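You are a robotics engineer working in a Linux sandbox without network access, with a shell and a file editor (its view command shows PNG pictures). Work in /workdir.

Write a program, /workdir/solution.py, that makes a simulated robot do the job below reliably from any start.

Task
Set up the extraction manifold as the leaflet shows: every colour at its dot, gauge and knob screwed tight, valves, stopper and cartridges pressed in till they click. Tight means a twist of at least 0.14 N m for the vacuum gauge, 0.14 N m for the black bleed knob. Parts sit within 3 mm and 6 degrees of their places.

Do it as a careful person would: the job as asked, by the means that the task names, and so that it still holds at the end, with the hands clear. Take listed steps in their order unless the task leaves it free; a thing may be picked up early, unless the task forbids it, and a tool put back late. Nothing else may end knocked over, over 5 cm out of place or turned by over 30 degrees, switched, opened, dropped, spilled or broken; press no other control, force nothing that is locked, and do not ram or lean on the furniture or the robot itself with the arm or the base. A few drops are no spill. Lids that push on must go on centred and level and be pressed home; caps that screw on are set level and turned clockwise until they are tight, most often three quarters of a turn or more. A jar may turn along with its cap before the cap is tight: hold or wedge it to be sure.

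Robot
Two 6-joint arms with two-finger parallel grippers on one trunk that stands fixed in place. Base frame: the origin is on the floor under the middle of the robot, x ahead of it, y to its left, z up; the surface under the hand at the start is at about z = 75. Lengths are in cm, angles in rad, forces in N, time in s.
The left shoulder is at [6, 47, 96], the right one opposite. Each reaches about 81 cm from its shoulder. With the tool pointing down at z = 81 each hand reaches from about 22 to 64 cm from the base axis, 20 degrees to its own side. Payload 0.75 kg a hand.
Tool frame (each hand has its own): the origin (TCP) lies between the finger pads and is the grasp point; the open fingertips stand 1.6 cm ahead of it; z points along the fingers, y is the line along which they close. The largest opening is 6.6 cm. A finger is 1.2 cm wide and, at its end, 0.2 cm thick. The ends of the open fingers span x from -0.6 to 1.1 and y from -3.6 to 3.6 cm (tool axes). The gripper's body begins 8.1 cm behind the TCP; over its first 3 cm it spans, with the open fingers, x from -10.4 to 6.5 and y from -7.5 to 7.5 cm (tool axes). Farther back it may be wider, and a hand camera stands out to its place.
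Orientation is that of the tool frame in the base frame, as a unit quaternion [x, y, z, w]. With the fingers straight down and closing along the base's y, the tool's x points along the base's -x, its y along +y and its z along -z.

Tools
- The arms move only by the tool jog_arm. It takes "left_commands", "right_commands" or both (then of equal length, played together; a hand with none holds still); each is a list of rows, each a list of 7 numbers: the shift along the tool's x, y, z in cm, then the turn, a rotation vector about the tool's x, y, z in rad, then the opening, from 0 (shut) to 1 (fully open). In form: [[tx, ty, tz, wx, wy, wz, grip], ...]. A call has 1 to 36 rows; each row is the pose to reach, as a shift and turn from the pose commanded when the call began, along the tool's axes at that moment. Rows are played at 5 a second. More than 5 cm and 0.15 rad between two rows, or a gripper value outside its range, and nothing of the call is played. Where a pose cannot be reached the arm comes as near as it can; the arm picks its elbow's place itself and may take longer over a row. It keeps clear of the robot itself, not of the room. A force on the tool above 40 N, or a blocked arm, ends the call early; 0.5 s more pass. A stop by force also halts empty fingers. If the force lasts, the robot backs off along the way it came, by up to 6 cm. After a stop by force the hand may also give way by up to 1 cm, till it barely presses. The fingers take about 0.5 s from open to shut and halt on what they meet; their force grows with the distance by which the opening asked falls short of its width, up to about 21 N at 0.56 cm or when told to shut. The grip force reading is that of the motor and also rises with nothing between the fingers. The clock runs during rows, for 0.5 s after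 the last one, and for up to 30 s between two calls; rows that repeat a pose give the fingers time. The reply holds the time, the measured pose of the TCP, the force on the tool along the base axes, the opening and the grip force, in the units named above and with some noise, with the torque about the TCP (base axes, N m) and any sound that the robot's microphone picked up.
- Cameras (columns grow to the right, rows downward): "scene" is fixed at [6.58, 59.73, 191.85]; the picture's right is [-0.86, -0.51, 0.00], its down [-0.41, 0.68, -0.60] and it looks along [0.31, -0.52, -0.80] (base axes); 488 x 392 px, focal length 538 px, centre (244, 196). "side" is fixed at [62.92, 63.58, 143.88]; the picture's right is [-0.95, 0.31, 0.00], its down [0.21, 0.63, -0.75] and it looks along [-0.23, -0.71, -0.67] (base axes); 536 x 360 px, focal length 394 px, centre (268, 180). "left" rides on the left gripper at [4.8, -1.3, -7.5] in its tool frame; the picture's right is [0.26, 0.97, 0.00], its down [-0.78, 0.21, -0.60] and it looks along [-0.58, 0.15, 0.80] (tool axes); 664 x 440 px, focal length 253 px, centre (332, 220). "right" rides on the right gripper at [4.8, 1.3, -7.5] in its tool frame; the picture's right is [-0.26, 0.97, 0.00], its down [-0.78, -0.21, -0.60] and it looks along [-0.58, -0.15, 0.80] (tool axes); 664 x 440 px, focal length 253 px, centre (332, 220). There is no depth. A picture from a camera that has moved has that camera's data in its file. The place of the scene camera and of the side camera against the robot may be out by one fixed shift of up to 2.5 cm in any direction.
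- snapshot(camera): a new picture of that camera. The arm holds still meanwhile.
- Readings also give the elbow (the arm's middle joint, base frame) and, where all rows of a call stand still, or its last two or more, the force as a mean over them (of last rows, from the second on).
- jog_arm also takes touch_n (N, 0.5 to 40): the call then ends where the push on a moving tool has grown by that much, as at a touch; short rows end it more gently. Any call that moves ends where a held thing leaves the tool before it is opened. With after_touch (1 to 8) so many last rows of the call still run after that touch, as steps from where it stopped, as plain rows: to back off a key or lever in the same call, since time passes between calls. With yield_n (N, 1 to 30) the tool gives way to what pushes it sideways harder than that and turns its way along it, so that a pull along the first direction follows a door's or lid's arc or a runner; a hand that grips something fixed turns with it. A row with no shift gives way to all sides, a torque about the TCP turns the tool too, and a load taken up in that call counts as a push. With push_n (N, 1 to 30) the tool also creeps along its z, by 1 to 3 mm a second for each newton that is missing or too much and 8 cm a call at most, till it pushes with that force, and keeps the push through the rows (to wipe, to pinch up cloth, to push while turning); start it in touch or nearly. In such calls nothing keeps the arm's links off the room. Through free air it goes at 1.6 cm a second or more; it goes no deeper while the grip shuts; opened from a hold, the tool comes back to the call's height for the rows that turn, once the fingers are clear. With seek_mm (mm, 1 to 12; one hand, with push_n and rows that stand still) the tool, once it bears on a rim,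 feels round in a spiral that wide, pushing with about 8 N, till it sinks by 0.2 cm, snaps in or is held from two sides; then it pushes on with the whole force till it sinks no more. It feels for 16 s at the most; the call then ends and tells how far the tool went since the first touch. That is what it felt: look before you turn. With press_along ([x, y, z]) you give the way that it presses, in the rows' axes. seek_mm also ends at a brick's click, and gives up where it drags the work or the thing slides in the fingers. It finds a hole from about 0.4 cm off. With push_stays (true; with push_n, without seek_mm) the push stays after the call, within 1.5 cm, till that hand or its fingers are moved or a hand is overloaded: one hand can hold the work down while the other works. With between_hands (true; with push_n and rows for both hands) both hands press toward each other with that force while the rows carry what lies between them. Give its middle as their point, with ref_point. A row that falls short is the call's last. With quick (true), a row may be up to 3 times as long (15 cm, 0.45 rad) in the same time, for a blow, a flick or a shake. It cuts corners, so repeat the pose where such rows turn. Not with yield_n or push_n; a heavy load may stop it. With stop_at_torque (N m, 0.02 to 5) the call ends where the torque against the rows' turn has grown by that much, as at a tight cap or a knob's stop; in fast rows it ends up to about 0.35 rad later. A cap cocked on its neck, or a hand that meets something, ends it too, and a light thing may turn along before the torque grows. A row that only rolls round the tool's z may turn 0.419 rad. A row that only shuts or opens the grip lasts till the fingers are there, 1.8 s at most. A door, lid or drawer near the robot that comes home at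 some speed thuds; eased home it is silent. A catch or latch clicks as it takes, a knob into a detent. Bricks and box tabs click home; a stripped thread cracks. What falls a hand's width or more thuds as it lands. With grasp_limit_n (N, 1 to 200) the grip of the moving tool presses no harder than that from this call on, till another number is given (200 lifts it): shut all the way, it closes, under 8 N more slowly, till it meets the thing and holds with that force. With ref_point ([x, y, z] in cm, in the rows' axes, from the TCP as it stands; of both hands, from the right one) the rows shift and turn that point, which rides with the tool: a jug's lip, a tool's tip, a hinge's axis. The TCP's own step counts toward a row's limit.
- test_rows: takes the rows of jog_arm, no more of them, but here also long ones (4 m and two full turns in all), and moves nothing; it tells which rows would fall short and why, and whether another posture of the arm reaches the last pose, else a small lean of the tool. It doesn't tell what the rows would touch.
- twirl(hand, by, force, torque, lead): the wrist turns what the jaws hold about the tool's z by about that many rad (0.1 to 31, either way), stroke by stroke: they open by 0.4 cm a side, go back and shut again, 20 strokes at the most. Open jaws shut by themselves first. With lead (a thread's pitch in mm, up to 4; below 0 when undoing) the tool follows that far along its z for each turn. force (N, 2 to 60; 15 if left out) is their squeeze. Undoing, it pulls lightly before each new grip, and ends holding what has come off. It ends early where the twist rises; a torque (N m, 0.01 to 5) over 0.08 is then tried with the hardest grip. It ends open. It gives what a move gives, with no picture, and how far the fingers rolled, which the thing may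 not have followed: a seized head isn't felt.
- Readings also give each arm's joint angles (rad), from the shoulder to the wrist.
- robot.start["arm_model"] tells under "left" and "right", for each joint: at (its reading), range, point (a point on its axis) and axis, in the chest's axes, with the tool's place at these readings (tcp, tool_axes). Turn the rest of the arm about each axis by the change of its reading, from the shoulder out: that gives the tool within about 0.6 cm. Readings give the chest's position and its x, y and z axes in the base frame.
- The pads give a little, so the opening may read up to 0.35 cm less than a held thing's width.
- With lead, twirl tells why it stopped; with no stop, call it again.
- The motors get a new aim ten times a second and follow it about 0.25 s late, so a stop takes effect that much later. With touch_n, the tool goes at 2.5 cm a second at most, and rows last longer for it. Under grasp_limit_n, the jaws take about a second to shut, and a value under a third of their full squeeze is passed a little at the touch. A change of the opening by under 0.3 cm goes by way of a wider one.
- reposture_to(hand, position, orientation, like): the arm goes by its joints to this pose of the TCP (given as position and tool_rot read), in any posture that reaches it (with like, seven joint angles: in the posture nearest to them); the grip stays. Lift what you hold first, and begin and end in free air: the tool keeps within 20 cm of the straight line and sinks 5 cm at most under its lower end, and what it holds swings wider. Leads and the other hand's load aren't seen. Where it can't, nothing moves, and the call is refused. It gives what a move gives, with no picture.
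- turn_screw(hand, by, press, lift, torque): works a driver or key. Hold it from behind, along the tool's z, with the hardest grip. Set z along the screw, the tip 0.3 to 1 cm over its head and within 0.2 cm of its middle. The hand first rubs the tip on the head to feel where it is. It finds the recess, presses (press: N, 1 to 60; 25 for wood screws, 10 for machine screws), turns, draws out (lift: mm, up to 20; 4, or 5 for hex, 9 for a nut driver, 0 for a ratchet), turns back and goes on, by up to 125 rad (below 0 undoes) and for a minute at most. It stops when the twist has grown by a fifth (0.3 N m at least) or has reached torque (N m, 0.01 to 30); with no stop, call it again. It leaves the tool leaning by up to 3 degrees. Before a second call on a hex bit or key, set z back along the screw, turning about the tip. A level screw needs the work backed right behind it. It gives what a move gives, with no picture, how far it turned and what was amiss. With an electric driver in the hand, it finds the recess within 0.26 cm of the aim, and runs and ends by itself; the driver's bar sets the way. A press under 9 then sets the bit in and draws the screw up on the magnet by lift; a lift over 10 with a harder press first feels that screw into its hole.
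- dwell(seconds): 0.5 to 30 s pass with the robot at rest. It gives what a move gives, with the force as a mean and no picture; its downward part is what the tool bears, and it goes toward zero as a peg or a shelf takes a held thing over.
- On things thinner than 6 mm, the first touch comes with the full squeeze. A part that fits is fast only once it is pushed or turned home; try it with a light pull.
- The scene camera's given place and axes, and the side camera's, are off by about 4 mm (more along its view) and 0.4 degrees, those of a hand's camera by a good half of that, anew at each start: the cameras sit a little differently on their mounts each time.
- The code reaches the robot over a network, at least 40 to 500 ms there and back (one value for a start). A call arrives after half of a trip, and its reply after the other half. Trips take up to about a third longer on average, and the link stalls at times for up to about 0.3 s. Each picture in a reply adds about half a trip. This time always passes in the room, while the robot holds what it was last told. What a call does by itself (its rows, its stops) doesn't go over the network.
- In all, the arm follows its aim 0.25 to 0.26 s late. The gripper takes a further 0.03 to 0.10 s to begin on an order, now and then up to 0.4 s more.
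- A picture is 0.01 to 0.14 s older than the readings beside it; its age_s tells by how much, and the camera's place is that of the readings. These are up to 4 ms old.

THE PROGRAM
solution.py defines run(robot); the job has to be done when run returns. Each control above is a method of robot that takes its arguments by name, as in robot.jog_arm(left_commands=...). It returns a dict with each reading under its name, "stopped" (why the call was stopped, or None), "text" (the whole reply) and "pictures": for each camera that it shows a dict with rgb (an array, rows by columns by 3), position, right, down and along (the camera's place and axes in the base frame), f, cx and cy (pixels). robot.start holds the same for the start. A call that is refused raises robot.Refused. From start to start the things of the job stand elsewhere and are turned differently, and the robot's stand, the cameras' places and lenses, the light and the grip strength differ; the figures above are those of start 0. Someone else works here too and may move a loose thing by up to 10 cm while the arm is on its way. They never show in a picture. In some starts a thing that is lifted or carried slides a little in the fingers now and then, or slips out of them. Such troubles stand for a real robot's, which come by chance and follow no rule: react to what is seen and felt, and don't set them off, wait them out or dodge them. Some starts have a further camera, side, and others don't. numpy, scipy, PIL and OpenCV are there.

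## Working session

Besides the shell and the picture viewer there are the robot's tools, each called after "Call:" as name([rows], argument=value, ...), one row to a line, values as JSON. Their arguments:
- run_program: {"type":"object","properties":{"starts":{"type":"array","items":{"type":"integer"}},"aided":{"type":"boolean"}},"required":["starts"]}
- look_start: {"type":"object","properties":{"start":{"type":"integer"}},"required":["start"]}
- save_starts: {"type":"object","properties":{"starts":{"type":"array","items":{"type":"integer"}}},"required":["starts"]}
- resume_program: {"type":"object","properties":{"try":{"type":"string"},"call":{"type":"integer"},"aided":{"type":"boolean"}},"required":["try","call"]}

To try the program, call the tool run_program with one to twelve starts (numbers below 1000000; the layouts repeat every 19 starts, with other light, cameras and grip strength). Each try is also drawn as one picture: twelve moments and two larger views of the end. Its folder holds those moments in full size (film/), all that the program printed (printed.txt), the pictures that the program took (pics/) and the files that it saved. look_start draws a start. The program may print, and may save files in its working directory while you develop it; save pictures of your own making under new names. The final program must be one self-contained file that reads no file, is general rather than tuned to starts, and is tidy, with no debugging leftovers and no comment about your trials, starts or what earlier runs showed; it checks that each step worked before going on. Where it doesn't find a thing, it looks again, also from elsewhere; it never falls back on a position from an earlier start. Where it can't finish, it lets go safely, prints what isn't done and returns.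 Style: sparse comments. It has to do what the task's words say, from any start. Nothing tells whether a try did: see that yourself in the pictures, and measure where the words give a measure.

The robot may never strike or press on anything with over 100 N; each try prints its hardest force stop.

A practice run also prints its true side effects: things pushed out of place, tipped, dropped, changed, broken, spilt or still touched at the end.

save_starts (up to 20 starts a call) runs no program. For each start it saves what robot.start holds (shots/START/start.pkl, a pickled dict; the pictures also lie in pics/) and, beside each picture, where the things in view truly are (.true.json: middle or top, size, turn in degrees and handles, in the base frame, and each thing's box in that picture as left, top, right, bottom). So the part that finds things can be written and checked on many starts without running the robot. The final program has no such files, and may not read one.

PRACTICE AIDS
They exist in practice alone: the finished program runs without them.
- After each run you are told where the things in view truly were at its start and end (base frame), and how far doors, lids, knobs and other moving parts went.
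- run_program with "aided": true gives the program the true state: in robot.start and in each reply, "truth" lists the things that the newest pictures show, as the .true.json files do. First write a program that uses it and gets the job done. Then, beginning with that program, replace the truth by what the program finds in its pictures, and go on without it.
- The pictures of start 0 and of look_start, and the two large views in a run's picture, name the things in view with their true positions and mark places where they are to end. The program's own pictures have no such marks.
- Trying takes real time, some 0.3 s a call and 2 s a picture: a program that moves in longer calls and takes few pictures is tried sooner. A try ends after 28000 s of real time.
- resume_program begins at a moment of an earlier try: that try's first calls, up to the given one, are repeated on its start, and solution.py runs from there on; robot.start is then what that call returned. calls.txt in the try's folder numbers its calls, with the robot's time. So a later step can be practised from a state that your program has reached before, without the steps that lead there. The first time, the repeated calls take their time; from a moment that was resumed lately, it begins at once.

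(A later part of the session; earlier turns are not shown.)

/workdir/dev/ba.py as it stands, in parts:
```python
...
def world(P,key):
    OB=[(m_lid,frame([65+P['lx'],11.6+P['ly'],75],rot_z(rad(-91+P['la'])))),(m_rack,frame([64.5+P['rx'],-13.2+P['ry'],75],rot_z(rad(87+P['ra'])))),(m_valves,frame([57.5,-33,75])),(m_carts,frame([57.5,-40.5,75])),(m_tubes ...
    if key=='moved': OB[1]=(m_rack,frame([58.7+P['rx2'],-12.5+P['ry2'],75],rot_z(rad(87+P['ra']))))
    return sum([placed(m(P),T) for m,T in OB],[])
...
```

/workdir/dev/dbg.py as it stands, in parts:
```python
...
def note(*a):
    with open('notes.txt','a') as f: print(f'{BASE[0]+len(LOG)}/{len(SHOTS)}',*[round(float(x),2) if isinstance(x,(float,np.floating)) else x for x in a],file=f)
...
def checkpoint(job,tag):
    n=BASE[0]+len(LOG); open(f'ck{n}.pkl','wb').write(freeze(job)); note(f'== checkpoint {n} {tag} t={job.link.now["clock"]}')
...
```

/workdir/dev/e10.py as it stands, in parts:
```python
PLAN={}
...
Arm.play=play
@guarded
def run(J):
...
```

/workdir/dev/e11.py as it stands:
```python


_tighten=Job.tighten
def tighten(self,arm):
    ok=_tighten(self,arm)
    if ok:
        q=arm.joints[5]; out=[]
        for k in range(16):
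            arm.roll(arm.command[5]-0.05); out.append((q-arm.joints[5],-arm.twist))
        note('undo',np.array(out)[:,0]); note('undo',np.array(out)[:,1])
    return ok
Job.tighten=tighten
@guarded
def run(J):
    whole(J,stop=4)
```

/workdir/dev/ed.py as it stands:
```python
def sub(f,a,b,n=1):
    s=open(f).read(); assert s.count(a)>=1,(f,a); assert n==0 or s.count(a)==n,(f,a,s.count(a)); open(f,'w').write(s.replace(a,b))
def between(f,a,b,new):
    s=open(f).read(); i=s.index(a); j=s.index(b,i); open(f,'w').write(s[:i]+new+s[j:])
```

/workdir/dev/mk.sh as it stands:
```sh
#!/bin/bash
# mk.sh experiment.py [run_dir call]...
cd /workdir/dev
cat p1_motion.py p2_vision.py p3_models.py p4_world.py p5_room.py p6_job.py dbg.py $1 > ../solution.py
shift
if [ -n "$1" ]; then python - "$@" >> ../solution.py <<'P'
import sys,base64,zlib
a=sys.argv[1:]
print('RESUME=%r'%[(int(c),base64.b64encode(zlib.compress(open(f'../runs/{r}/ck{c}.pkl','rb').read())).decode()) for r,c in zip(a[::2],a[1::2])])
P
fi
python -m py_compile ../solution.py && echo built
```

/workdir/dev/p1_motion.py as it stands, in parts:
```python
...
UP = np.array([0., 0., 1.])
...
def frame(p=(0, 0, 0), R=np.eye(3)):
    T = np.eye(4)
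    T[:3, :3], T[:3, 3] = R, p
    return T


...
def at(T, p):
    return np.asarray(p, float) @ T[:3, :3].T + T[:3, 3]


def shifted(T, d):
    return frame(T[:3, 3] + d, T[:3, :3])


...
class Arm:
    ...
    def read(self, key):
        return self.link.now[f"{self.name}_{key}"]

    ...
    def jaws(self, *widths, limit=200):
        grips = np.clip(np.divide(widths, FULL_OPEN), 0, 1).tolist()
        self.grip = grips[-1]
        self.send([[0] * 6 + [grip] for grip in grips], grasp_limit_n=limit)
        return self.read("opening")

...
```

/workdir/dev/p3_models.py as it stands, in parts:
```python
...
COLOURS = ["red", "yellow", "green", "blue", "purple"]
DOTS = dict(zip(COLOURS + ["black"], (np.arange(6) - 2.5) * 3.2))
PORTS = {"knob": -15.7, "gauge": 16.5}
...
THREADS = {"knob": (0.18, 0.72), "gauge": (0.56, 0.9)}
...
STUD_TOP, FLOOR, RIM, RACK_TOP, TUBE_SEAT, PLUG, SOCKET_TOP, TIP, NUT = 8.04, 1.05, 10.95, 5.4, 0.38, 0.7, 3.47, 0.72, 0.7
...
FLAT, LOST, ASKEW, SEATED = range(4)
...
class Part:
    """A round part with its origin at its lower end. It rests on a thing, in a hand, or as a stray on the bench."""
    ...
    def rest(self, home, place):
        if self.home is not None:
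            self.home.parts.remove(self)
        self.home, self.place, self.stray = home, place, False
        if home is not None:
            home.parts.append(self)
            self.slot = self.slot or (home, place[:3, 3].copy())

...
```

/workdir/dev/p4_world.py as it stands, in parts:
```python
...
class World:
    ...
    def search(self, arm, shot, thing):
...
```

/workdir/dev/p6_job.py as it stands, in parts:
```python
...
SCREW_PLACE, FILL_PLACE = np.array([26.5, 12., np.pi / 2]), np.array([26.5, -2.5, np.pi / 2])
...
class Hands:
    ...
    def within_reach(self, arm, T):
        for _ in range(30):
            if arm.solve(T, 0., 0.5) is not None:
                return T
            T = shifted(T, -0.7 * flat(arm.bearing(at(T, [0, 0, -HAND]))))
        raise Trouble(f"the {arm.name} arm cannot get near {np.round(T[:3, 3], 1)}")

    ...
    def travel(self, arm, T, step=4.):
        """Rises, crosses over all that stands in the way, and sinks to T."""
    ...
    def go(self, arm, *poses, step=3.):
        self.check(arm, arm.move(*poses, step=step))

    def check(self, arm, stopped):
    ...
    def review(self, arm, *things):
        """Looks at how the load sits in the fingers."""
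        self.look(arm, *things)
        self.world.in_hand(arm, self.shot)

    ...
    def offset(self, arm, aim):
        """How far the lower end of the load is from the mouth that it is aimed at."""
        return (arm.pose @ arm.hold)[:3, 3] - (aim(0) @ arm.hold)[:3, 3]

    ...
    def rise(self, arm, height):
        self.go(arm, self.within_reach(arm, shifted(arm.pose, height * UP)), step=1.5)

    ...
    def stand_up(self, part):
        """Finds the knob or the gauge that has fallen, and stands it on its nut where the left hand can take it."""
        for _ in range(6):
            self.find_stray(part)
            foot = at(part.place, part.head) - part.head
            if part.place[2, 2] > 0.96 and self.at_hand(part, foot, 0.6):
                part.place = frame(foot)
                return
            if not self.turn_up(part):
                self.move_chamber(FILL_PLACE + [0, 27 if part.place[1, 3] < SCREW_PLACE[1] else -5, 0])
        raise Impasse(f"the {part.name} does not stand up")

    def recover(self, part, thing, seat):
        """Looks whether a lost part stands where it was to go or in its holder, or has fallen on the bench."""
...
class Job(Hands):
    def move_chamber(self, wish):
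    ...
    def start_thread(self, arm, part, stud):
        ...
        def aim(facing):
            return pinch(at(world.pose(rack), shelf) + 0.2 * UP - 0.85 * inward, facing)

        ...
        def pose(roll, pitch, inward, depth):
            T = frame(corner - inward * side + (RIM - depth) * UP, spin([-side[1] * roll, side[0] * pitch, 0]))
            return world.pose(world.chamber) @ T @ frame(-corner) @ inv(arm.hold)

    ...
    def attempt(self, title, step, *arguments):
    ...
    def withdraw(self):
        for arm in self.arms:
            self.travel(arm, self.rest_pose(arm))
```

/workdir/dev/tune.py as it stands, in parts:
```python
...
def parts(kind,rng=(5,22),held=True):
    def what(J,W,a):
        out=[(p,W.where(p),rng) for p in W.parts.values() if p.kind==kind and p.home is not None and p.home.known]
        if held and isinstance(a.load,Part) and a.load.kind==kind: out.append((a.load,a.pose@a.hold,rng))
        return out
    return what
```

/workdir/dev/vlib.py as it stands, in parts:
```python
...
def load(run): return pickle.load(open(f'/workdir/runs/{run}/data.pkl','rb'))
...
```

```bash
cd /workdir/dev; python - <<'E'
from ed import *
sub('p6_job.py','''            foot = at(part.place, part.head) - part.head
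''','''            foot = np.maximum(at(part.place, part.head) - part.head, [-np.inf, -np.inf, self.world.bench])
''')
s=open('e10.py').read()
head=s[:s.index('@guarded')]
open('e11.py','w').write(head+'''DROPS={}
def drop(J,arm,aim,h):
    todo=DROPS.get(arm.load.name); W=J.world
    if todo:
        dx,dy=todo.pop(0); R=W.pose(W.chamber)[:3,:3]; d=R@[dx,dy*np.sign(R[0,1]),0]
        J.travel(arm,J.within_reach(arm,shifted(aim(h),d)),2.)
        J.review(arm); J.go(arm,shifted(aim(h),d))
        note('TEST DROP',arm.load.name,dx,dy,J.offset(arm,aim))
        o=arm.read('opening'); arm.jaws(o+0.8,o+0.8,o+0.8)
        J.check(arm,'the held thing left the tool')
_dip,_enter=Job.dip,Job.enter
def dip(J,arm,aim): drop(J,arm,aim,3.5); _dip(J,arm,aim)
def enter(J,arm,thing,aim,first,depth): drop(J,arm,aim,2.5); _enter(J,arm,thing,aim,first,depth)
Job.dip,Job.enter=dip,enter
RACK=[[(1,0),(0,.6)],[(-1,0),(0,-.6)],[(.6,.3),(0,.9)],[(-2,.1),(0,-.9)],[(0,5.2)],[(.5,.5),(-.5,-.5)],[(0,.7)],[(0,7.5)],[(3,0),(.3,.6)],[(0,-.7)]]
LID=[[(0,.6)],[(.8,0)],[(0,6.5)],[(0,-.6)],[(0,8)],[(-.7,.7)],[(0,5.5)],[(0,9.5)],[(0,.9)],[(0,7)]]
@guarded
def run(J):
    W=J.world
    m=re.search(r'start(\\d+)',os.getcwd()); n=int(m.group(1)) if m else int(J.link.robot.start['pictures']['scene']['rgb'].sum())
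    rng=np.random.default_rng(n); note('plan',n,os.getcwd()); n%=12
    J.attempt('survey',J.survey)
    if n>=10:
        J.attempt('knob',J.find_knob)
        PLAN.update(knob=[rng.choice([0.6,3,7])],gauge=[rng.choice([0.6,3,7,14])])
        for name in ('knob','gauge'):
            def step():
                part,stud=W.parts[name],np.array([PORTS[name],0,STUD_TOP])
                J.recover(part,W.chamber,stud-THREADS[name][0]*UP)
                if part.home is not W.chamber:
                    J.move_chamber(SCREW_PLACE); J.start_thread(J.left,part,stud); J.rise(J.left,5)
            note('##',name); print(name,J.attempt(name,step)); checkpoint(J,name)
    else:
        DROPS.update(rack=RACK[n],lid=LID[n])
        J.patience=5 if RACK[n][0][1]<3 else 2
        note('## rack'); print('rack',J.attempt('rack',J.set_rack)); checkpoint(J,'rack')
        if W.rack.lie==SEATED:
            for c in COLOURS: Part('tube',c).rest(W.rack,frame([DOTS[c],0,-20]))
            for p in W.rack.parts: p.body=p.blocks=[]
            J.patience=3 if LID[n][0][1]<3 else 2
            note('## lid'); print('lid',J.attempt('lid',J.set_lid)); checkpoint(J,'lid')
    J.withdraw()
''')
E
grep -h "plan" ../runs/046_start1{41,42}/notes.txt; ./mk.sh e11.py
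```

```text
0/0 plan 141 /workdir/runs/046_start141
0/0 plan 142 /workdir/runs/046_start142
built
```

Call:
run_program(starts=[120,121,122,123,124,125,126,127,128,129,130,131], aided=true)

```text
start 120: the program ran to its end; ended at 459 s after 263 calls; force stops 0; side effects: none; picture: runs/047_start120/film.png
truly, at the start (base frame, cm): glass vacuum chamber middle [35.1, -14.7, 80.5], turned 8.0 degrees; white tube rack middle [60.6, -15.5, 79.3], turned -103.0 degrees; manifold lid middle [47.3, 4.6, 76.7], turned 176.0 degrees; red banded collection tube middle [60.8, 28.5, 79.8], turned -90.0 degrees; yellow banded collection tube middle [49.4, 28.5, 79.8], turned -90.0 degrees; green banded collection tube middle [64.6, 28.5, 79.8], turned -90.0 degrees; blue banded collection tube middle [53.2, 28.5, 79.8], turned -90.0 degrees; purple banded collection tube middle [57.0, 28.5, 79.8], turned -90.0 degrees; red flow valve middle [51.8, -33.0, 77.4], turned -90.0 degrees; red banded sorbent cartridge middle [65.1, -40.5, 78.8], turned -90.0 degrees; yellow flow valve middle [63.2, -33.0, 77.4], turned -90.0 degrees; yellow banded sorbent cartridge middle [57.5, -40.5, 78.8], turned -90.0 degrees; green flow valve middle [48.0, -33.0, 77.4], turned -90.0 degrees; green banded sorbent cartridge middle [53.7, -40.5, 78.8], turned -90.0 degrees; blue flow valve middle [67.0, -33.0, 77.4], turned -90.0 degrees; blue banded sorbent cartridge middle [61.3, -40.5, 78.8], turned -90.0 degrees
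truly, at the end (base frame, cm): glass vacuum chamber middle [26.0, -3.9, 80.5], turned -89.0 degrees; white tube rack middle [26.1, -3.4, 80.3], turned -89.0 degrees; manifold lid middle [25.9, -3.5, 87.0], turned -89.0 degrees; red banded collection tube middle [60.8, 28.5, 79.8], turned -90.0 degrees; yellow banded collection tube middle [49.4, 28.5, 79.8], turned -90.0 degrees; green banded collection tube middle [64.6, 28.5, 79.8], turned -90.0 degrees; blue banded collection tube middle [53.2, 28.5, 79.8], turned -90.0 degrees; purple banded collection tube middle [57.0, 28.5, 79.8], turned -90.0 degrees; red flow valve middle [51.8, -33.0, 77.4], turned -90.0 degrees; red banded sorbent cartridge middle [65.1, -40.5, 78.8], turned -90.0 degrees; yellow flow valve middle [63.2, -33.0, 77.4], turned -90.0 degrees; yellow banded sorbent cartridge middle [57.5, -40.5, 78.8], turned -90.0 degrees; green flow valve middle [48.0, -33.0, 77.4], turned -90.0 degrees; green banded sorbent cartridge middle [53.7, -40.5, 78.8], turned -90.0 degrees; blue flow valve middle [67.0, -33.0, 77.4], turned -90.0 degrees; blue banded sorbent cartridge middle [61.3, -40.5, 78.8], turned -90.0 degrees
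rack: the rack slipped out of the fingers
rack: the rack slipped out of the fingers
rack True
lid: the lid slipped out of the fingers
lid True

start 121: the program ran to its end; ended at 396 s after 202 calls; force stops 0; side effects: none; picture: runs/047_start121/film.png
truly, at the start (base frame, cm): glass vacuum chamber middle [42.3, -11.9, 80.5], turned -97.0 degrees; white tube rack middle [60.3, -27.7, 79.3], turned 54.0 degrees; manifold lid middle [64.2, 2.0, 76.7], turned -91.0 degrees; red banded collection tube middle [60.8, 18.5, 79.8], turned -90.0 degrees; yellow banded collection tube middle [49.4, 18.5, 79.8], turned -90.0 degrees; green banded collection tube middle [64.6, 18.5, 79.8], turned -90.0 degrees; blue banded collection tube middle [53.2, 18.5, 79.8], turned -90.0 degrees; purple banded collection tube middle [57.0, 18.5, 79.8], turned -90.0 degrees; red flow valve middle [51.8, -43.0, 77.4], turned -90.0 degrees; red banded sorbent cartridge middle [65.1, -50.5, 78.8], turned -90.0 degrees; yellow flow valve middle [63.2, -43.0, 77.4], turned -90.0 degrees; yellow banded sorbent cartridge middle [57.5, -50.5, 78.8], turned -90.0 degrees; green flow valve middle [48.0, -43.0, 77.4], turned -90.0 degrees; green banded sorbent cartridge middle [53.7, -50.5, 78.8], turned -90.0 degrees; blue flow valve middle [67.0, -43.0, 77.4], turned -90.0 degrees; blue banded sorbent cartridge middle [61.3, -50.5, 78.8], turned -90.0 degrees
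truly, at the end (base frame, cm): glass vacuum chamber middle [27.5, -3.2, 80.5], turned -98.0 degrees; white tube rack middle [27.4, -2.8, 80.3], turned -98.0 degrees; manifold lid middle [27.7, -2.8, 87.0], turned -98.0 degrees; red banded collection tube middle [60.8, 18.5, 79.8], turned -90.0 degrees; yellow banded collection tube middle [49.4, 18.5, 79.8], turned -90.0 degrees; green banded collection tube middle [64.6, 18.5, 79.8], turned -90.0 degrees; blue banded collection tube middle [53.2, 18.5, 79.8], turned -90.0 degrees; purple banded collection tube middle [57.0, 18.5, 79.8], turned -90.0 degrees; red flow valve middle [51.8, -43.0, 77.4], turned -90.0 degrees; red banded sorbent cartridge middle [65.1, -50.5, 78.8], turned -90.0 degrees; yellow flow valve middle [63.2, -43.0, 77.4], turned -90.0 degrees; yellow banded sorbent cartridge middle [57.5, -50.5, 78.8], turned -90.0 degrees; green flow valve middle [48.0, -43.0, 77.4], turned -90.0 degrees; green banded sorbent cartridge middle [53.7, -50.5, 78.8], turned -90.0 degrees; blue flow valve middle [67.0, -43.0, 77.4], turned -90.0 degrees; blue banded sorbent cartridge middle [61.3, -50.5, 78.8], turned -90.0 degrees
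rack: the rack slipped out of the fingers
rack: the rack slipped out of the fingers
rack True
lid: the lid slipped out of the fingers
lid True

start 122: the program ran to its end; ended at 596 s after 258 calls; force stops 0; side effects: none; picture: runs/047_start122/film.png
truly, at the start (base frame, cm): glass vacuum chamber middle [39.3, -13.7, 80.5], turned 57.0 degrees; white tube rack middle [63.5, -15.4, 79.3], turned -94.0 degrees; manifold lid middle [63.1, 12.1, 76.7], turned -88.0 degrees; red banded collection tube middle [60.8, 28.5, 79.8], turned -90.0 degrees; yellow banded collection tube middle [49.4, 28.5, 79.8], turned -90.0 degrees; green banded collection tube middle [64.6, 28.5, 79.8], turned -90.0 degrees; blue banded collection tube middle [53.2, 28.5, 79.8], turned -90.0 degrees; purple banded collection tube middle [57.0, 28.5, 79.8], turned -90.0 degrees; red flow valve middle [51.8, -33.0, 77.4], turned -90.0 degrees; red banded sorbent cartridge middle [65.1, -40.5, 78.8], turned -90.0 degrees; yellow flow valve middle [63.2, -33.0, 77.4], turned -90.0 degrees; yellow banded sorbent cartridge middle [57.5, -40.5, 78.8], turned -90.0 degrees; green flow valve middle [48.0, -33.0, 77.4], turned -90.0 degrees; green banded sorbent cartridge middle [53.7, -40.5, 78.8], turned -90.0 degrees; blue flow valve middle [67.0, -33.0, 77.4], turned -90.0 degrees; blue banded sorbent cartridge middle [61.3, -40.5, 78.8], turned -90.0 degrees
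truly, at the end (base frame, cm): glass vacuum chamber middle [27.8, -2.9, 80.5], turned 97.0 degrees; white tube rack middle [28.0, -3.3, 80.3], turned 97.0 degrees; manifold lid middle [45.1, -2.3, 76.7], turned 93.0 degrees; red banded collection tube middle [60.8, 28.5, 79.8], turned -90.0 degrees; yellow banded collection tube middle [49.4, 28.5, 79.8], turned -90.0 degrees; green banded collection tube middle [64.6, 28.5, 79.8], turned -90.0 degrees; blue banded collection tube middle [53.2, 28.5, 79.8], turned -90.0 degrees; purple banded collection tube middle [57.0, 28.5, 79.8], turned -90.0 degrees; red flow valve middle [51.8, -33.0, 77.4], turned -90.0 degrees; red banded sorbent cartridge middle [65.1, -40.5, 78.8], turned -90.0 degrees; yellow flow valve middle [63.2, -33.0, 77.4], turned -90.0 degrees; yellow banded sorbent cartridge middle [57.5, -40.5, 78.8], turned -90.0 degrees; green flow valve middle [48.0, -33.0, 77.4], turned -90.0 degrees; green banded sorbent cartridge middle [53.7, -40.5, 78.8], turned -90.0 degrees; blue flow valve middle [67.0, -33.0, 77.4], turned -90.0 degrees; blue banded sorbent cartridge middle [61.3, -40.5, 78.8], turned -90.0 degrees
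rack: the rack slipped out of the fingers
rack: the rack slipped out of the fingers
rack True
lid: the lid slipped out of the fingers
lid: the lid is not to be seen
lid False

start 123: the program ran to its end; ended at 354 s after 216 calls; force stops 0; side effects: none; picture: runs/047_start123/film.png
truly, at the start (base frame, cm): glass vacuum chamber middle [44.5, -9.2, 80.5], turned -94.0 degrees; white tube rack middle [58.5, -14.9, 79.3], turned -94.0 degrees; manifold lid middle [63.7, 13.7, 76.7], turned -87.0 degrees; red banded collection tube middle [60.8, 28.5, 79.8], turned -90.0 degrees; yellow banded collection tube middle [49.4, 28.5, 79.8], turned -90.0 degrees; green banded collection tube middle [64.6, 28.5, 79.8], turned -90.0 degrees; blue banded collection tube middle [53.2, 28.5, 79.8], turned -90.0 degrees; purple banded collection tube middle [57.0, 28.5, 79.8], turned -90.0 degrees; red flow valve middle [51.8, -33.0, 77.4], turned -90.0 degrees; red banded sorbent cartridge middle [65.1, -40.5, 78.8], turned -90.0 degrees; yellow flow valve middle [63.2, -33.0, 77.4], turned -90.0 degrees; yellow banded sorbent cartridge middle [57.5, -40.5, 78.8], turned -90.0 degrees; green flow valve middle [48.0, -33.0, 77.4], turned -90.0 degrees; green banded sorbent cartridge middle [53.7, -40.5, 78.8], turned -90.0 degrees; blue flow valve middle [67.0, -33.0, 77.4], turned -90.0 degrees; blue banded sorbent cartridge middle [61.3, -40.5, 78.8], turned -90.0 degrees
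truly, at the end (base frame, cm): glass vacuum chamber middle [27.9, -3.3, 80.5], turned -95.0 degrees; white tube rack middle [27.8, -2.7, 80.3], turned -95.0 degrees; manifold lid middle [27.9, -2.8, 87.0], turned -95.0 degrees; red banded collection tube middle [60.8, 28.5, 79.8], turned -90.0 degrees; yellow banded collection tube middle [49.4, 28.5, 79.8], turned -90.0 degrees; green banded collection tube middle [64.6, 28.5, 79.8], turned -90.0 degrees; blue banded collection tube middle [53.2, 28.5, 79.8], turned -90.0 degrees; purple banded collection tube middle [57.0, 28.5, 79.8], turned -90.0 degrees; red flow valve middle [51.8, -33.0, 77.4], turned -90.0 degrees; red banded sorbent cartridge middle [65.1, -40.5, 78.8], turned -90.0 degrees; yellow flow valve middle [63.2, -33.0, 77.4], turned -90.0 degrees; yellow banded sorbent cartridge middle [57.5, -40.5, 78.8], turned -90.0 degrees; green flow valve middle [48.0, -33.0, 77.4], turned -90.0 degrees; green banded sorbent cartridge middle [53.7, -40.5, 78.8], turned -90.0 degrees; blue flow valve middle [67.0, -33.0, 77.4], turned -90.0 degrees; blue banded sorbent cartridge middle [61.3, -40.5, 78.8], turned -90.0 degrees
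rack: the rack slipped out of the fingers
rack: the rack slipped out of the fingers
rack True
lid: the lid slipped out of the fingers
lid True

start 124: the program ran to its end; ended at 434 s after 246 calls; force stops 0; side effects: none; picture: runs/047_start124/film.png
truly, at the start (base frame, cm): glass vacuum chamber middle [38.2, -8.6, 80.5], turned 29.0 degrees; white tube rack middle [42.7, -31.2, 79.3], turned -168.0 degrees; manifold lid middle [64.3, 2.7, 76.7], turned -86.0 degrees; red banded collection tube middle [60.8, 18.5, 79.8], turned -90.0 degrees; yellow banded collection tube middle [49.4, 18.5, 79.8], turned -90.0 degrees; green banded collection tube middle [64.6, 18.5, 79.8], turned -90.0 degrees; blue banded collection tube middle [53.2, 18.5, 79.8], turned -90.0 degrees; purple banded collection tube middle [57.0, 18.5, 79.8], turned -90.0 degrees; red flow valve middle [51.8, -43.0, 77.4], turned -90.0 degrees; red banded sorbent cartridge middle [65.1, -50.5, 78.8], turned -90.0 degrees; yellow flow valve middle [63.2, -43.0, 77.4], turned -90.0 degrees; yellow banded sorbent cartridge middle [57.5, -50.5, 78.8], turned -90.0 degrees; green flow valve middle [48.0, -43.0, 77.4], turned -90.0 degrees; green banded sorbent cartridge middle [53.7, -50.5, 78.8], turned -90.0 degrees; blue flow valve middle [67.0, -43.0, 77.4], turned -90.0 degrees; blue banded sorbent cartridge middle [61.3, -50.5, 78.8], turned -90.0 degrees
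truly, at the end (base frame, cm): glass vacuum chamber middle [26.2, -2.8, 80.5], turned 90.0 degrees; white tube rack middle [26.2, -3.1, 80.3], turned 89.0 degrees; manifold lid middle [43.9, -4.3, 76.7], turned 89.0 degrees; red banded collection tube middle [60.8, 18.5, 79.8], turned -90.0 degrees; yellow banded collection tube middle [49.4, 18.5, 79.8], turned -90.0 degrees; green banded collection tube middle [64.6, 18.5, 79.8], turned -90.0 degrees; blue banded collection tube middle [53.2, 18.5, 79.8], turned -90.0 degrees; purple banded collection tube middle [57.0, 18.5, 79.8], turned -90.0 degrees; red flow valve middle [51.8, -43.0, 77.4], turned -90.0 degrees; red banded sorbent cartridge middle [65.1, -50.5, 78.8], turned -90.0 degrees; yellow flow valve middle [63.2, -43.0, 77.4], turned -90.0 degrees; yellow banded sorbent cartridge middle [57.5, -50.5, 78.8], turned -90.0 degrees; green flow valve middle [48.0, -43.0, 77.4], turned -90.0 degrees; green banded sorbent cartridge middle [53.7, -50.5, 78.8], turned -90.0 degrees; blue flow valve middle [67.0, -43.0, 77.4], turned -90.0 degrees; blue banded sorbent cartridge middle [61.3, -50.5, 78.8], turned -90.0 degrees
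rack: the rack slipped out of the fingers
rack True
lid: the lid slipped out of the fingers
lid: the lid is not to be seen
lid False

start 125: the program ran to its end; ended at 539 s after 255 calls; force stops 0; side effects: none; picture: runs/047_start125/film.png
truly, at the start (base frame, cm): glass vacuum chamber middle [34.2, -9.6, 80.5], turned -82.0 degrees; white tube rack middle [56.0, -14.6, 79.3], turned -71.0 degrees; manifold lid middle [64.8, 12.9, 76.7], turned -89.0 degrees; red banded collection tube middle [60.8, 28.5, 79.8], turned -90.0 degrees; yellow banded collection tube middle [49.4, 28.5, 79.8], turned -90.0 degrees; green banded collection tube middle [64.6, 28.5, 79.8], turned -90.0 degrees; blue banded collection tube middle [53.2, 28.5, 79.8], turned -90.0 degrees; purple banded collection tube middle [57.0, 28.5, 79.8], turned -90.0 degrees; red flow valve middle [51.8, -33.0, 77.4], turned -90.0 degrees; red banded sorbent cartridge middle [65.1, -40.5, 78.8], turned -90.0 degrees; yellow flow valve middle [63.2, -33.0, 77.4], turned -90.0 degrees; yellow banded sorbent cartridge middle [57.5, -40.5, 78.8], turned -90.0 degrees; green flow valve middle [48.0, -33.0, 77.4], turned -90.0 degrees; green banded sorbent cartridge middle [53.7, -40.5, 78.8], turned -90.0 degrees; blue flow valve middle [67.0, -33.0, 77.4], turned -90.0 degrees; blue banded sorbent cartridge middle [61.3, -40.5, 78.8], turned -90.0 degrees
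truly, at the end (base frame, cm): glass vacuum chamber middle [26.8, -3.1, 80.5], turned -80.0 degrees; white tube rack middle [26.7, -2.8, 80.3], turned -80.0 degrees; manifold lid middle [26.8, -2.7, 87.0], turned -80.0 degrees; red banded collection tube middle [60.8, 28.5, 79.8], turned -90.0 degrees; yellow banded collection tube middle [49.4, 28.5, 79.8], turned -90.0 degrees; green banded collection tube middle [64.6, 28.5, 79.8], turned -90.0 degrees; blue banded collection tube middle [53.2, 28.5, 79.8], turned -90.0 degrees; purple banded collection tube middle [57.0, 28.5, 79.8], turned -90.0 degrees; red flow valve middle [51.8, -33.0, 77.4], turned -90.0 degrees; red banded sorbent cartridge middle [65.1, -40.5, 78.8], turned -90.0 degrees; yellow flow valve middle [63.2, -33.0, 77.4], turned -90.0 degrees; yellow banded sorbent cartridge middle [57.5, -40.5, 78.8], turned -90.0 degrees; green flow valve middle [48.0, -33.0, 77.4], turned -90.0 degrees; green banded sorbent cartridge middle [53.7, -40.5, 78.8], turned -90.0 degrees; blue flow valve middle [67.0, -33.0, 77.4], turned -90.0 degrees; blue banded sorbent cartridge middle [61.3, -40.5, 78.8], turned -90.0 degrees
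rack: the rack slipped out of the fingers
rack: the rack slipped out of the fingers
rack True
lid: the lid slipped out of the fingers
lid True

start 126: the program ran to its end; ended at 357 s after 202 calls; force stops 0; side effects: none; picture: runs/047_start126/film.png
truly, at the start (base frame, cm): glass vacuum chamber middle [43.1, -8.8, 80.5], turned -130.0 degrees; white tube rack middle [65.6, -14.9, 79.3], turned -86.0 degrees; manifold lid middle [65.0, 11.0, 76.7], turned -90.0 degrees; red banded collection tube middle [60.8, 28.5, 79.8], turned -90.0 degrees; yellow banded collection tube middle [49.4, 28.5, 79.8], turned -90.0 degrees; green banded collection tube middle [64.6, 28.5, 79.8], turned -90.0 degrees; blue banded collection tube middle [53.2, 28.5, 79.8], turned -90.0 degrees; purple banded collection tube middle [57.0, 28.5, 79.8], turned -90.0 degrees; red flow valve middle [51.8, -33.0, 77.4], turned -90.0 degrees; red banded sorbent cartridge middle [65.1, -40.5, 78.8], turned -90.0 degrees; yellow flow valve middle [63.2, -33.0, 77.4], turned -90.0 degrees; yellow banded sorbent cartridge middle [57.5, -40.5, 78.8], turned -90.0 degrees; green flow valve middle [48.0, -33.0, 77.4], turned -90.0 degrees; green banded sorbent cartridge middle [53.7, -40.5, 78.8], turned -90.0 degrees; blue flow valve middle [67.0, -33.0, 77.4], turned -90.0 degrees; blue banded sorbent cartridge middle [61.3, -40.5, 78.8], turned -90.0 degrees
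truly, at the end (base frame, cm): glass vacuum chamber middle [26.4, -3.2, 80.5], turned -92.0 degrees; white tube rack middle [26.4, -3.0, 80.3], turned -92.0 degrees; manifold lid middle [40.8, -3.1, 76.7], turned -95.0 degrees; red banded collection tube middle [60.8, 28.5, 79.8], turned -90.0 degrees; yellow banded collection tube middle [49.4, 28.5, 79.8], turned -90.0 degrees; green banded collection tube middle [64.6, 28.5, 79.8], turned -90.0 degrees; blue banded collection tube middle [53.2, 28.5, 79.8], turned -90.0 degrees; purple banded collection tube middle [57.0, 28.5, 79.8], turned -90.0 degrees; red flow valve middle [51.8, -33.0, 77.4], turned -90.0 degrees; red banded sorbent cartridge middle [65.1, -40.5, 78.8], turned -90.0 degrees; yellow flow valve middle [63.2, -33.0, 77.4], turned -90.0 degrees; yellow banded sorbent cartridge middle [57.5, -40.5, 78.8], turned -90.0 degrees; green flow valve middle [48.0, -33.0, 77.4], turned -90.0 degrees; green banded sorbent cartridge middle [53.7, -40.5, 78.8], turned -90.0 degrees; blue flow valve middle [67.0, -33.0, 77.4], turned -90.0 degrees; blue banded sorbent cartridge middle [61.3, -40.5, 78.8], turned -90.0 degrees
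rack: the rack slipped out of the fingers
rack True
lid: the lid slipped out of the fingers
lid: the lid is not to be seen
lid False

start 127: the program ran to its end; ended at 249 s after 132 calls; force stops 0; side effects: none; picture: runs/047_start127/film.png
truly, at the start (base frame, cm): glass vacuum chamber middle [31.7, -22.2, 80.5], turned -89.0 degrees; white tube rack middle [54.9, -14.0, 79.3], turned -92.0 degrees; manifold lid middle [64.3, 12.4, 76.7], turned -96.0 degrees; red banded collection tube middle [60.8, 28.5, 79.8], turned -90.0 degrees; yellow banded collection tube middle [49.4, 28.5, 79.8], turned -90.0 degrees; green banded collection tube middle [64.6, 28.5, 79.8], turned -90.0 degrees; blue banded collection tube middle [53.2, 28.5, 79.8], turned -90.0 degrees; purple banded collection tube middle [57.0, 28.5, 79.8], turned -90.0 degrees; red flow valve middle [51.8, -33.0, 77.4], turned -90.0 degrees; red banded sorbent cartridge middle [65.1, -40.5, 78.8], turned -90.0 degrees; yellow flow valve middle [63.2, -33.0, 77.4], turned -90.0 degrees; yellow banded sorbent cartridge middle [57.5, -40.5, 78.8], turned -90.0 degrees; green flow valve middle [48.0, -33.0, 77.4], turned -90.0 degrees; green banded sorbent cartridge middle [53.7, -40.5, 78.8], turned -90.0 degrees; blue flow valve middle [67.0, -33.0, 77.4], turned -90.0 degrees; blue banded sorbent cartridge middle [61.3, -40.5, 78.8], turned -90.0 degrees
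truly, at the end (base frame, cm): glass vacuum chamber middle [26.6, -3.8, 80.5], turned -91.0 degrees; white tube rack middle [39.6, -4.7, 77.9], turned -103.0 degrees; manifold lid middle [64.3, 12.4, 76.7], turned -96.0 degrees; red banded collection tube middle [60.8, 28.5, 79.8], turned -90.0 degrees; yellow banded collection tube middle [49.4, 28.5, 79.8], turned -90.0 degrees; green banded collection tube middle [64.6, 28.5, 79.8], turned -90.0 degrees; blue banded collection tube middle [53.2, 28.5, 79.8], turned -90.0 degrees; purple banded collection tube middle [57.0, 28.5, 79.8], turned -90.0 degrees; red flow valve middle [51.8, -33.0, 77.4], turned -90.0 degrees; red banded sorbent cartridge middle [65.1, -40.5, 78.8], turned -90.0 degrees; yellow flow valve middle [63.2, -33.0, 77.4], turned -90.0 degrees; yellow banded sorbent cartridge middle [57.5, -40.5, 78.8], turned -90.0 degrees; green flow valve middle [48.0, -33.0, 77.4], turned -90.0 degrees; green banded sorbent cartridge middle [53.7, -40.5, 78.8], turned -90.0 degrees; blue flow valve middle [67.0, -33.0, 77.4], turned -90.0 degrees; blue banded sorbent cartridge middle [61.3, -40.5, 78.8], turned -90.0 degrees
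rack: the rack slipped out of the fingers
rack: the rack is not to be seen
rack False

start 128: the program ran to its end; ended at 487 s after 222 calls; force stops 0; side effects: none; picture: runs/047_start128/film.png
truly, at the start (base frame, cm): glass vacuum chamber middle [44.2, -5.1, 80.5], turned 97.0 degrees; white tube rack middle [61.8, -16.8, 79.3], turned 104.0 degrees; manifold lid middle [63.3, 9.7, 76.7], turned -89.0 degrees; red banded collection tube middle [60.8, 28.5, 79.8], turned -90.0 degrees; yellow banded collection tube middle [49.4, 28.5, 79.8], turned -90.0 degrees; green banded collection tube middle [64.6, 28.5, 79.8], turned -90.0 degrees; blue banded collection tube middle [53.2, 28.5, 79.8], turned -90.0 degrees; purple banded collection tube middle [57.0, 28.5, 79.8], turned -90.0 degrees; red flow valve middle [51.8, -33.0, 77.4], turned -90.0 degrees; red banded sorbent cartridge middle [65.1, -40.5, 78.8], turned -90.0 degrees; yellow flow valve middle [63.2, -33.0, 77.4], turned -90.0 degrees; yellow banded sorbent cartridge middle [57.5, -40.5, 78.8], turned -90.0 degrees; green flow valve middle [48.0, -33.0, 77.4], turned -90.0 degrees; green banded sorbent cartridge middle [53.7, -40.5, 78.8], turned -90.0 degrees; blue flow valve middle [67.0, -33.0, 77.4], turned -90.0 degrees; blue banded sorbent cartridge middle [61.3, -40.5, 78.8], turned -90.0 degrees
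truly, at the end (base frame, cm): glass vacuum chamber middle [27.0, -2.2, 80.5], turned 95.0 degrees; white tube rack middle [27.0, -2.8, 80.3], turned 95.0 degrees; manifold lid middle [27.0, -2.6, 87.0], turned 96.0 degrees; red banded collection tube middle [60.8, 28.5, 79.8], turned -90.0 degrees; yellow banded collection tube middle [49.4, 28.5, 79.8], turned -90.0 degrees; green banded collection tube middle [64.6, 28.5, 79.8], turned -90.0 degrees; blue banded collection tube middle [53.2, 28.5, 79.8], turned -90.0 degrees; purple banded collection tube middle [57.0, 28.5, 79.8], turned -90.0 degrees; red flow valve middle [51.8, -33.0, 77.4], turned -90.0 degrees; red banded sorbent cartridge middle [65.1, -40.5, 78.8], turned -90.0 degrees; yellow flow valve middle [63.2, -33.0, 77.4], turned -90.0 degrees; yellow banded sorbent cartridge middle [57.5, -40.5, 78.8], turned -90.0 degrees; green flow valve middle [48.0, -33.0, 77.4], turned -90.0 degrees; green banded sorbent cartridge middle [53.7, -40.5, 78.8], turned -90.0 degrees; blue flow valve middle [67.0, -33.0, 77.4], turned -90.0 degrees; blue banded sorbent cartridge middle [61.3, -40.5, 78.8], turned -90.0 degrees
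rack: the rack slipped out of the fingers
rack: the rack slipped out of the fingers
rack True
lid: the lid slipped out of the fingers
lid True

start 129: the program ran to its end; ended at 387 s after 191 calls; force stops 0; side effects: none; picture: runs/047_start129/film.png
truly, at the start (base frame, cm): glass vacuum chamber middle [40.8, -8.2, 80.5], turned -86.0 degrees; white tube rack middle [56.8, -23.9, 79.3], turned -90.0 degrees; manifold lid middle [64.8, 5.6, 76.7], turned -90.0 degrees; red banded collection tube middle [60.8, 23.5, 79.8], turned -90.0 degrees; yellow banded collection tube middle [49.4, 23.5, 79.8], turned -90.0 degrees; green banded collection tube middle [64.6, 23.5, 79.8], turned -90.0 degrees; blue banded collection tube middle [53.2, 23.5, 79.8], turned -90.0 degrees; purple banded collection tube middle [57.0, 23.5, 79.8], turned -90.0 degrees; red flow valve middle [51.8, -38.0, 77.4], turned -90.0 degrees; red banded sorbent cartridge middle [65.1, -45.5, 78.8], turned -90.0 degrees; yellow flow valve middle [63.2, -38.0, 77.4], turned -90.0 degrees; yellow banded sorbent cartridge middle [57.5, -45.5, 78.8], turned -90.0 degrees; green flow valve middle [48.0, -38.0, 77.4], turned -90.0 degrees; green banded sorbent cartridge middle [53.7, -45.5, 78.8], turned -90.0 degrees; blue flow valve middle [67.0, -38.0, 77.4], turned -90.0 degrees; blue banded sorbent cartridge middle [61.3, -45.5, 78.8], turned -90.0 degrees
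truly, at the end (base frame, cm): glass vacuum chamber middle [27.0, -3.5, 80.5], turned -87.0 degrees; white tube rack middle [27.0, -3.2, 80.3], turned -87.0 degrees; manifold lid middle [49.5, -1.1, 76.7], turned -68.0 degrees; red banded collection tube middle [60.8, 23.5, 79.8], turned -90.0 degrees; yellow banded collection tube middle [49.4, 23.5, 79.8], turned -90.0 degrees; green banded collection tube middle [64.6, 23.5, 79.8], turned -90.0 degrees; blue banded collection tube middle [53.2, 23.5, 79.8], turned -90.0 degrees; purple banded collection tube middle [57.0, 23.5, 79.8], turned -90.0 degrees; red flow valve middle [51.8, -38.0, 77.4], turned -90.0 degrees; red banded sorbent cartridge middle [65.1, -45.5, 78.8], turned -90.0 degrees; yellow flow valve middle [63.2, -38.0, 77.4], turned -90.0 degrees; yellow banded sorbent cartridge middle [57.5, -45.5, 78.8], turned -90.0 degrees; green flow valve middle [48.0, -38.0, 77.4], turned -90.0 degrees; green banded sorbent cartridge middle [53.7, -45.5, 78.8], turned -90.0 degrees; blue flow valve middle [67.0, -38.0, 77.4], turned -90.0 degrees; blue banded sorbent cartridge middle [61.3, -45.5, 78.8], turned -90.0 degrees
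rack: the rack slipped out of the fingers
rack True
lid: the lid slipped out of the fingers
lid: the lid is not to be seen
lid False

start 130: the program ran to its end; ended at 776 s after 298 calls; force stops 0; side effects: none; picture: runs/047_start130/film.png
truly, at the start (base frame, cm): glass vacuum chamber middle [47.0, -6.7, 80.5], turned -92.0 degrees; white tube rack middle [65.8, -18.1, 79.3], turned -76.0 degrees; manifold lid middle [64.0, 8.0, 76.7], turned -96.0 degrees; red banded collection tube middle [60.8, 28.5, 79.8], turned -90.0 degrees; yellow banded collection tube middle [49.4, 28.5, 79.8], turned -90.0 degrees; green banded collection tube middle [64.6, 28.5, 79.8], turned -90.0 degrees; blue banded collection tube middle [53.2, 28.5, 79.8], turned -90.0 degrees; purple banded collection tube middle [57.0, 28.5, 79.8], turned -90.0 degrees; red flow valve middle [51.8, -33.0, 77.4], turned -90.0 degrees; red banded sorbent cartridge middle [65.1, -40.5, 78.8], turned -90.0 degrees; yellow flow valve middle [63.2, -33.0, 77.4], turned -90.0 degrees; yellow banded sorbent cartridge middle [57.5, -40.5, 78.8], turned -90.0 degrees; green flow valve middle [48.0, -33.0, 77.4], turned -90.0 degrees; green banded sorbent cartridge middle [53.7, -40.5, 78.8], turned -90.0 degrees; blue flow valve middle [67.0, -33.0, 77.4], turned -90.0 degrees; blue banded sorbent cartridge middle [61.3, -40.5, 78.8], turned -90.0 degrees
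truly, at the end (base frame, cm): glass vacuum chamber middle [26.4, 11.7, 80.5], turned -93.0 degrees; white tube rack middle [65.8, -18.1, 79.3], turned -76.0 degrees; manifold lid middle [64.1, 7.9, 76.7], turned -96.0 degrees; red banded collection tube middle [60.8, 28.5, 79.8], turned -90.0 degrees; yellow banded collection tube middle [49.4, 28.5, 79.8], turned -90.0 degrees; green banded collection tube middle [64.6, 28.5, 79.8], turned -90.0 degrees; blue banded collection tube middle [53.2, 28.5, 79.8], turned -90.0 degrees; purple banded collection tube middle [57.0, 28.5, 79.8], turned -90.0 degrees; red flow valve middle [51.8, -33.0, 77.4], turned -90.0 degrees; red banded sorbent cartridge middle [65.1, -40.5, 78.8], turned -90.0 degrees; yellow flow valve middle [63.2, -33.0, 77.4], turned -90.0 degrees; yellow banded sorbent cartridge middle [57.5, -40.5, 78.8], turned -90.0 degrees; green flow valve middle [48.0, -33.0, 77.4], turned -90.0 degrees; green banded sorbent cartridge middle [53.7, -40.5, 78.8], turned -90.0 degrees; blue flow valve middle [67.0, -33.0, 77.4], turned -90.0 degrees; blue banded sorbent cartridge middle [61.3, -40.5, 78.8], turned -90.0 degrees
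knob: the knob slipped out of the fingers
knob True
gauge: the gauge slipped out of the fingers
gauge True

start 131: the program ran to its end; ended at 963 s after 362 calls; force stops 0; side effects: none; picture: runs/047_start131/film.png
truly, at the start (base frame, cm): glass vacuum chamber middle [42.0, -13.0, 80.5], turned -99.0 degrees; white tube rack middle [58.4, -26.7, 79.3], turned 74.0 degrees; manifold lid middle [62.8, 2.5, 76.7], turned -94.0 degrees; red banded collection tube middle [60.8, 18.5, 79.8], turned -90.0 degrees; yellow banded collection tube middle [49.4, 18.5, 79.8], turned -90.0 degrees; green banded collection tube middle [64.6, 18.5, 79.8], turned -90.0 degrees; blue banded collection tube middle [53.2, 18.5, 79.8], turned -90.0 degrees; purple banded collection tube middle [57.0, 18.5, 79.8], turned -90.0 degrees; red flow valve middle [51.8, -43.0, 77.4], turned -90.0 degrees; red banded sorbent cartridge middle [65.1, -50.5, 78.8], turned -90.0 degrees; yellow flow valve middle [63.2, -43.0, 77.4], turned -90.0 degrees; yellow banded sorbent cartridge middle [57.5, -50.5, 78.8], turned -90.0 degrees; green flow valve middle [48.0, -43.0, 77.4], turned -90.0 degrees; green banded sorbent cartridge middle [53.7, -50.5, 78.8], turned -90.0 degrees; blue flow valve middle [67.0, -43.0, 77.4], turned -90.0 degrees; blue banded sorbent cartridge middle [61.3, -50.5, 78.8], turned -90.0 degrees
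truly, at the end (base frame, cm): glass vacuum chamber middle [26.2, 11.9, 80.5], turned -90.0 degrees; white tube rack middle [63.4, -28.3, 79.3], turned 74.0 degrees; manifold lid middle [62.8, 2.5, 76.7], turned -94.0 degrees; red banded collection tube middle [60.8, 18.5, 79.8], turned -90.0 degrees; yellow banded collection tube middle [49.4, 18.5, 79.8], turned -90.0 degrees; green banded collection tube middle [64.6, 18.5, 79.8], turned -90.0 degrees; blue banded collection tube middle [53.2, 18.5, 79.8], turned -90.0 degrees; purple banded collection tube middle [57.0, 18.5, 79.8], turned -90.0 degrees; red flow valve middle [51.8, -43.0, 77.4], turned -90.0 degrees; red banded sorbent cartridge middle [65.1, -50.5, 78.8], turned -90.0 degrees; yellow flow valve middle [63.2, -43.0, 77.4], turned -90.0 degrees; yellow banded sorbent cartridge middle [57.5, -50.5, 78.8], turned -90.0 degrees; green flow valve middle [48.0, -43.0, 77.4], turned -90.0 degrees; green banded sorbent cartridge middle [53.7, -50.5, 78.8], turned -90.0 degrees; blue flow valve middle [67.0, -43.0, 77.4], turned -90.0 degrees; blue banded sorbent cartridge middle [61.3, -50.5, 78.8], turned -90.0 degrees
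knob: the knob slipped out of the fingers
knob: the knob is lost
knob False
gauge: the gauge slipped out of the fingers
gauge: the gauge slipped out of the fingers
gauge True
```

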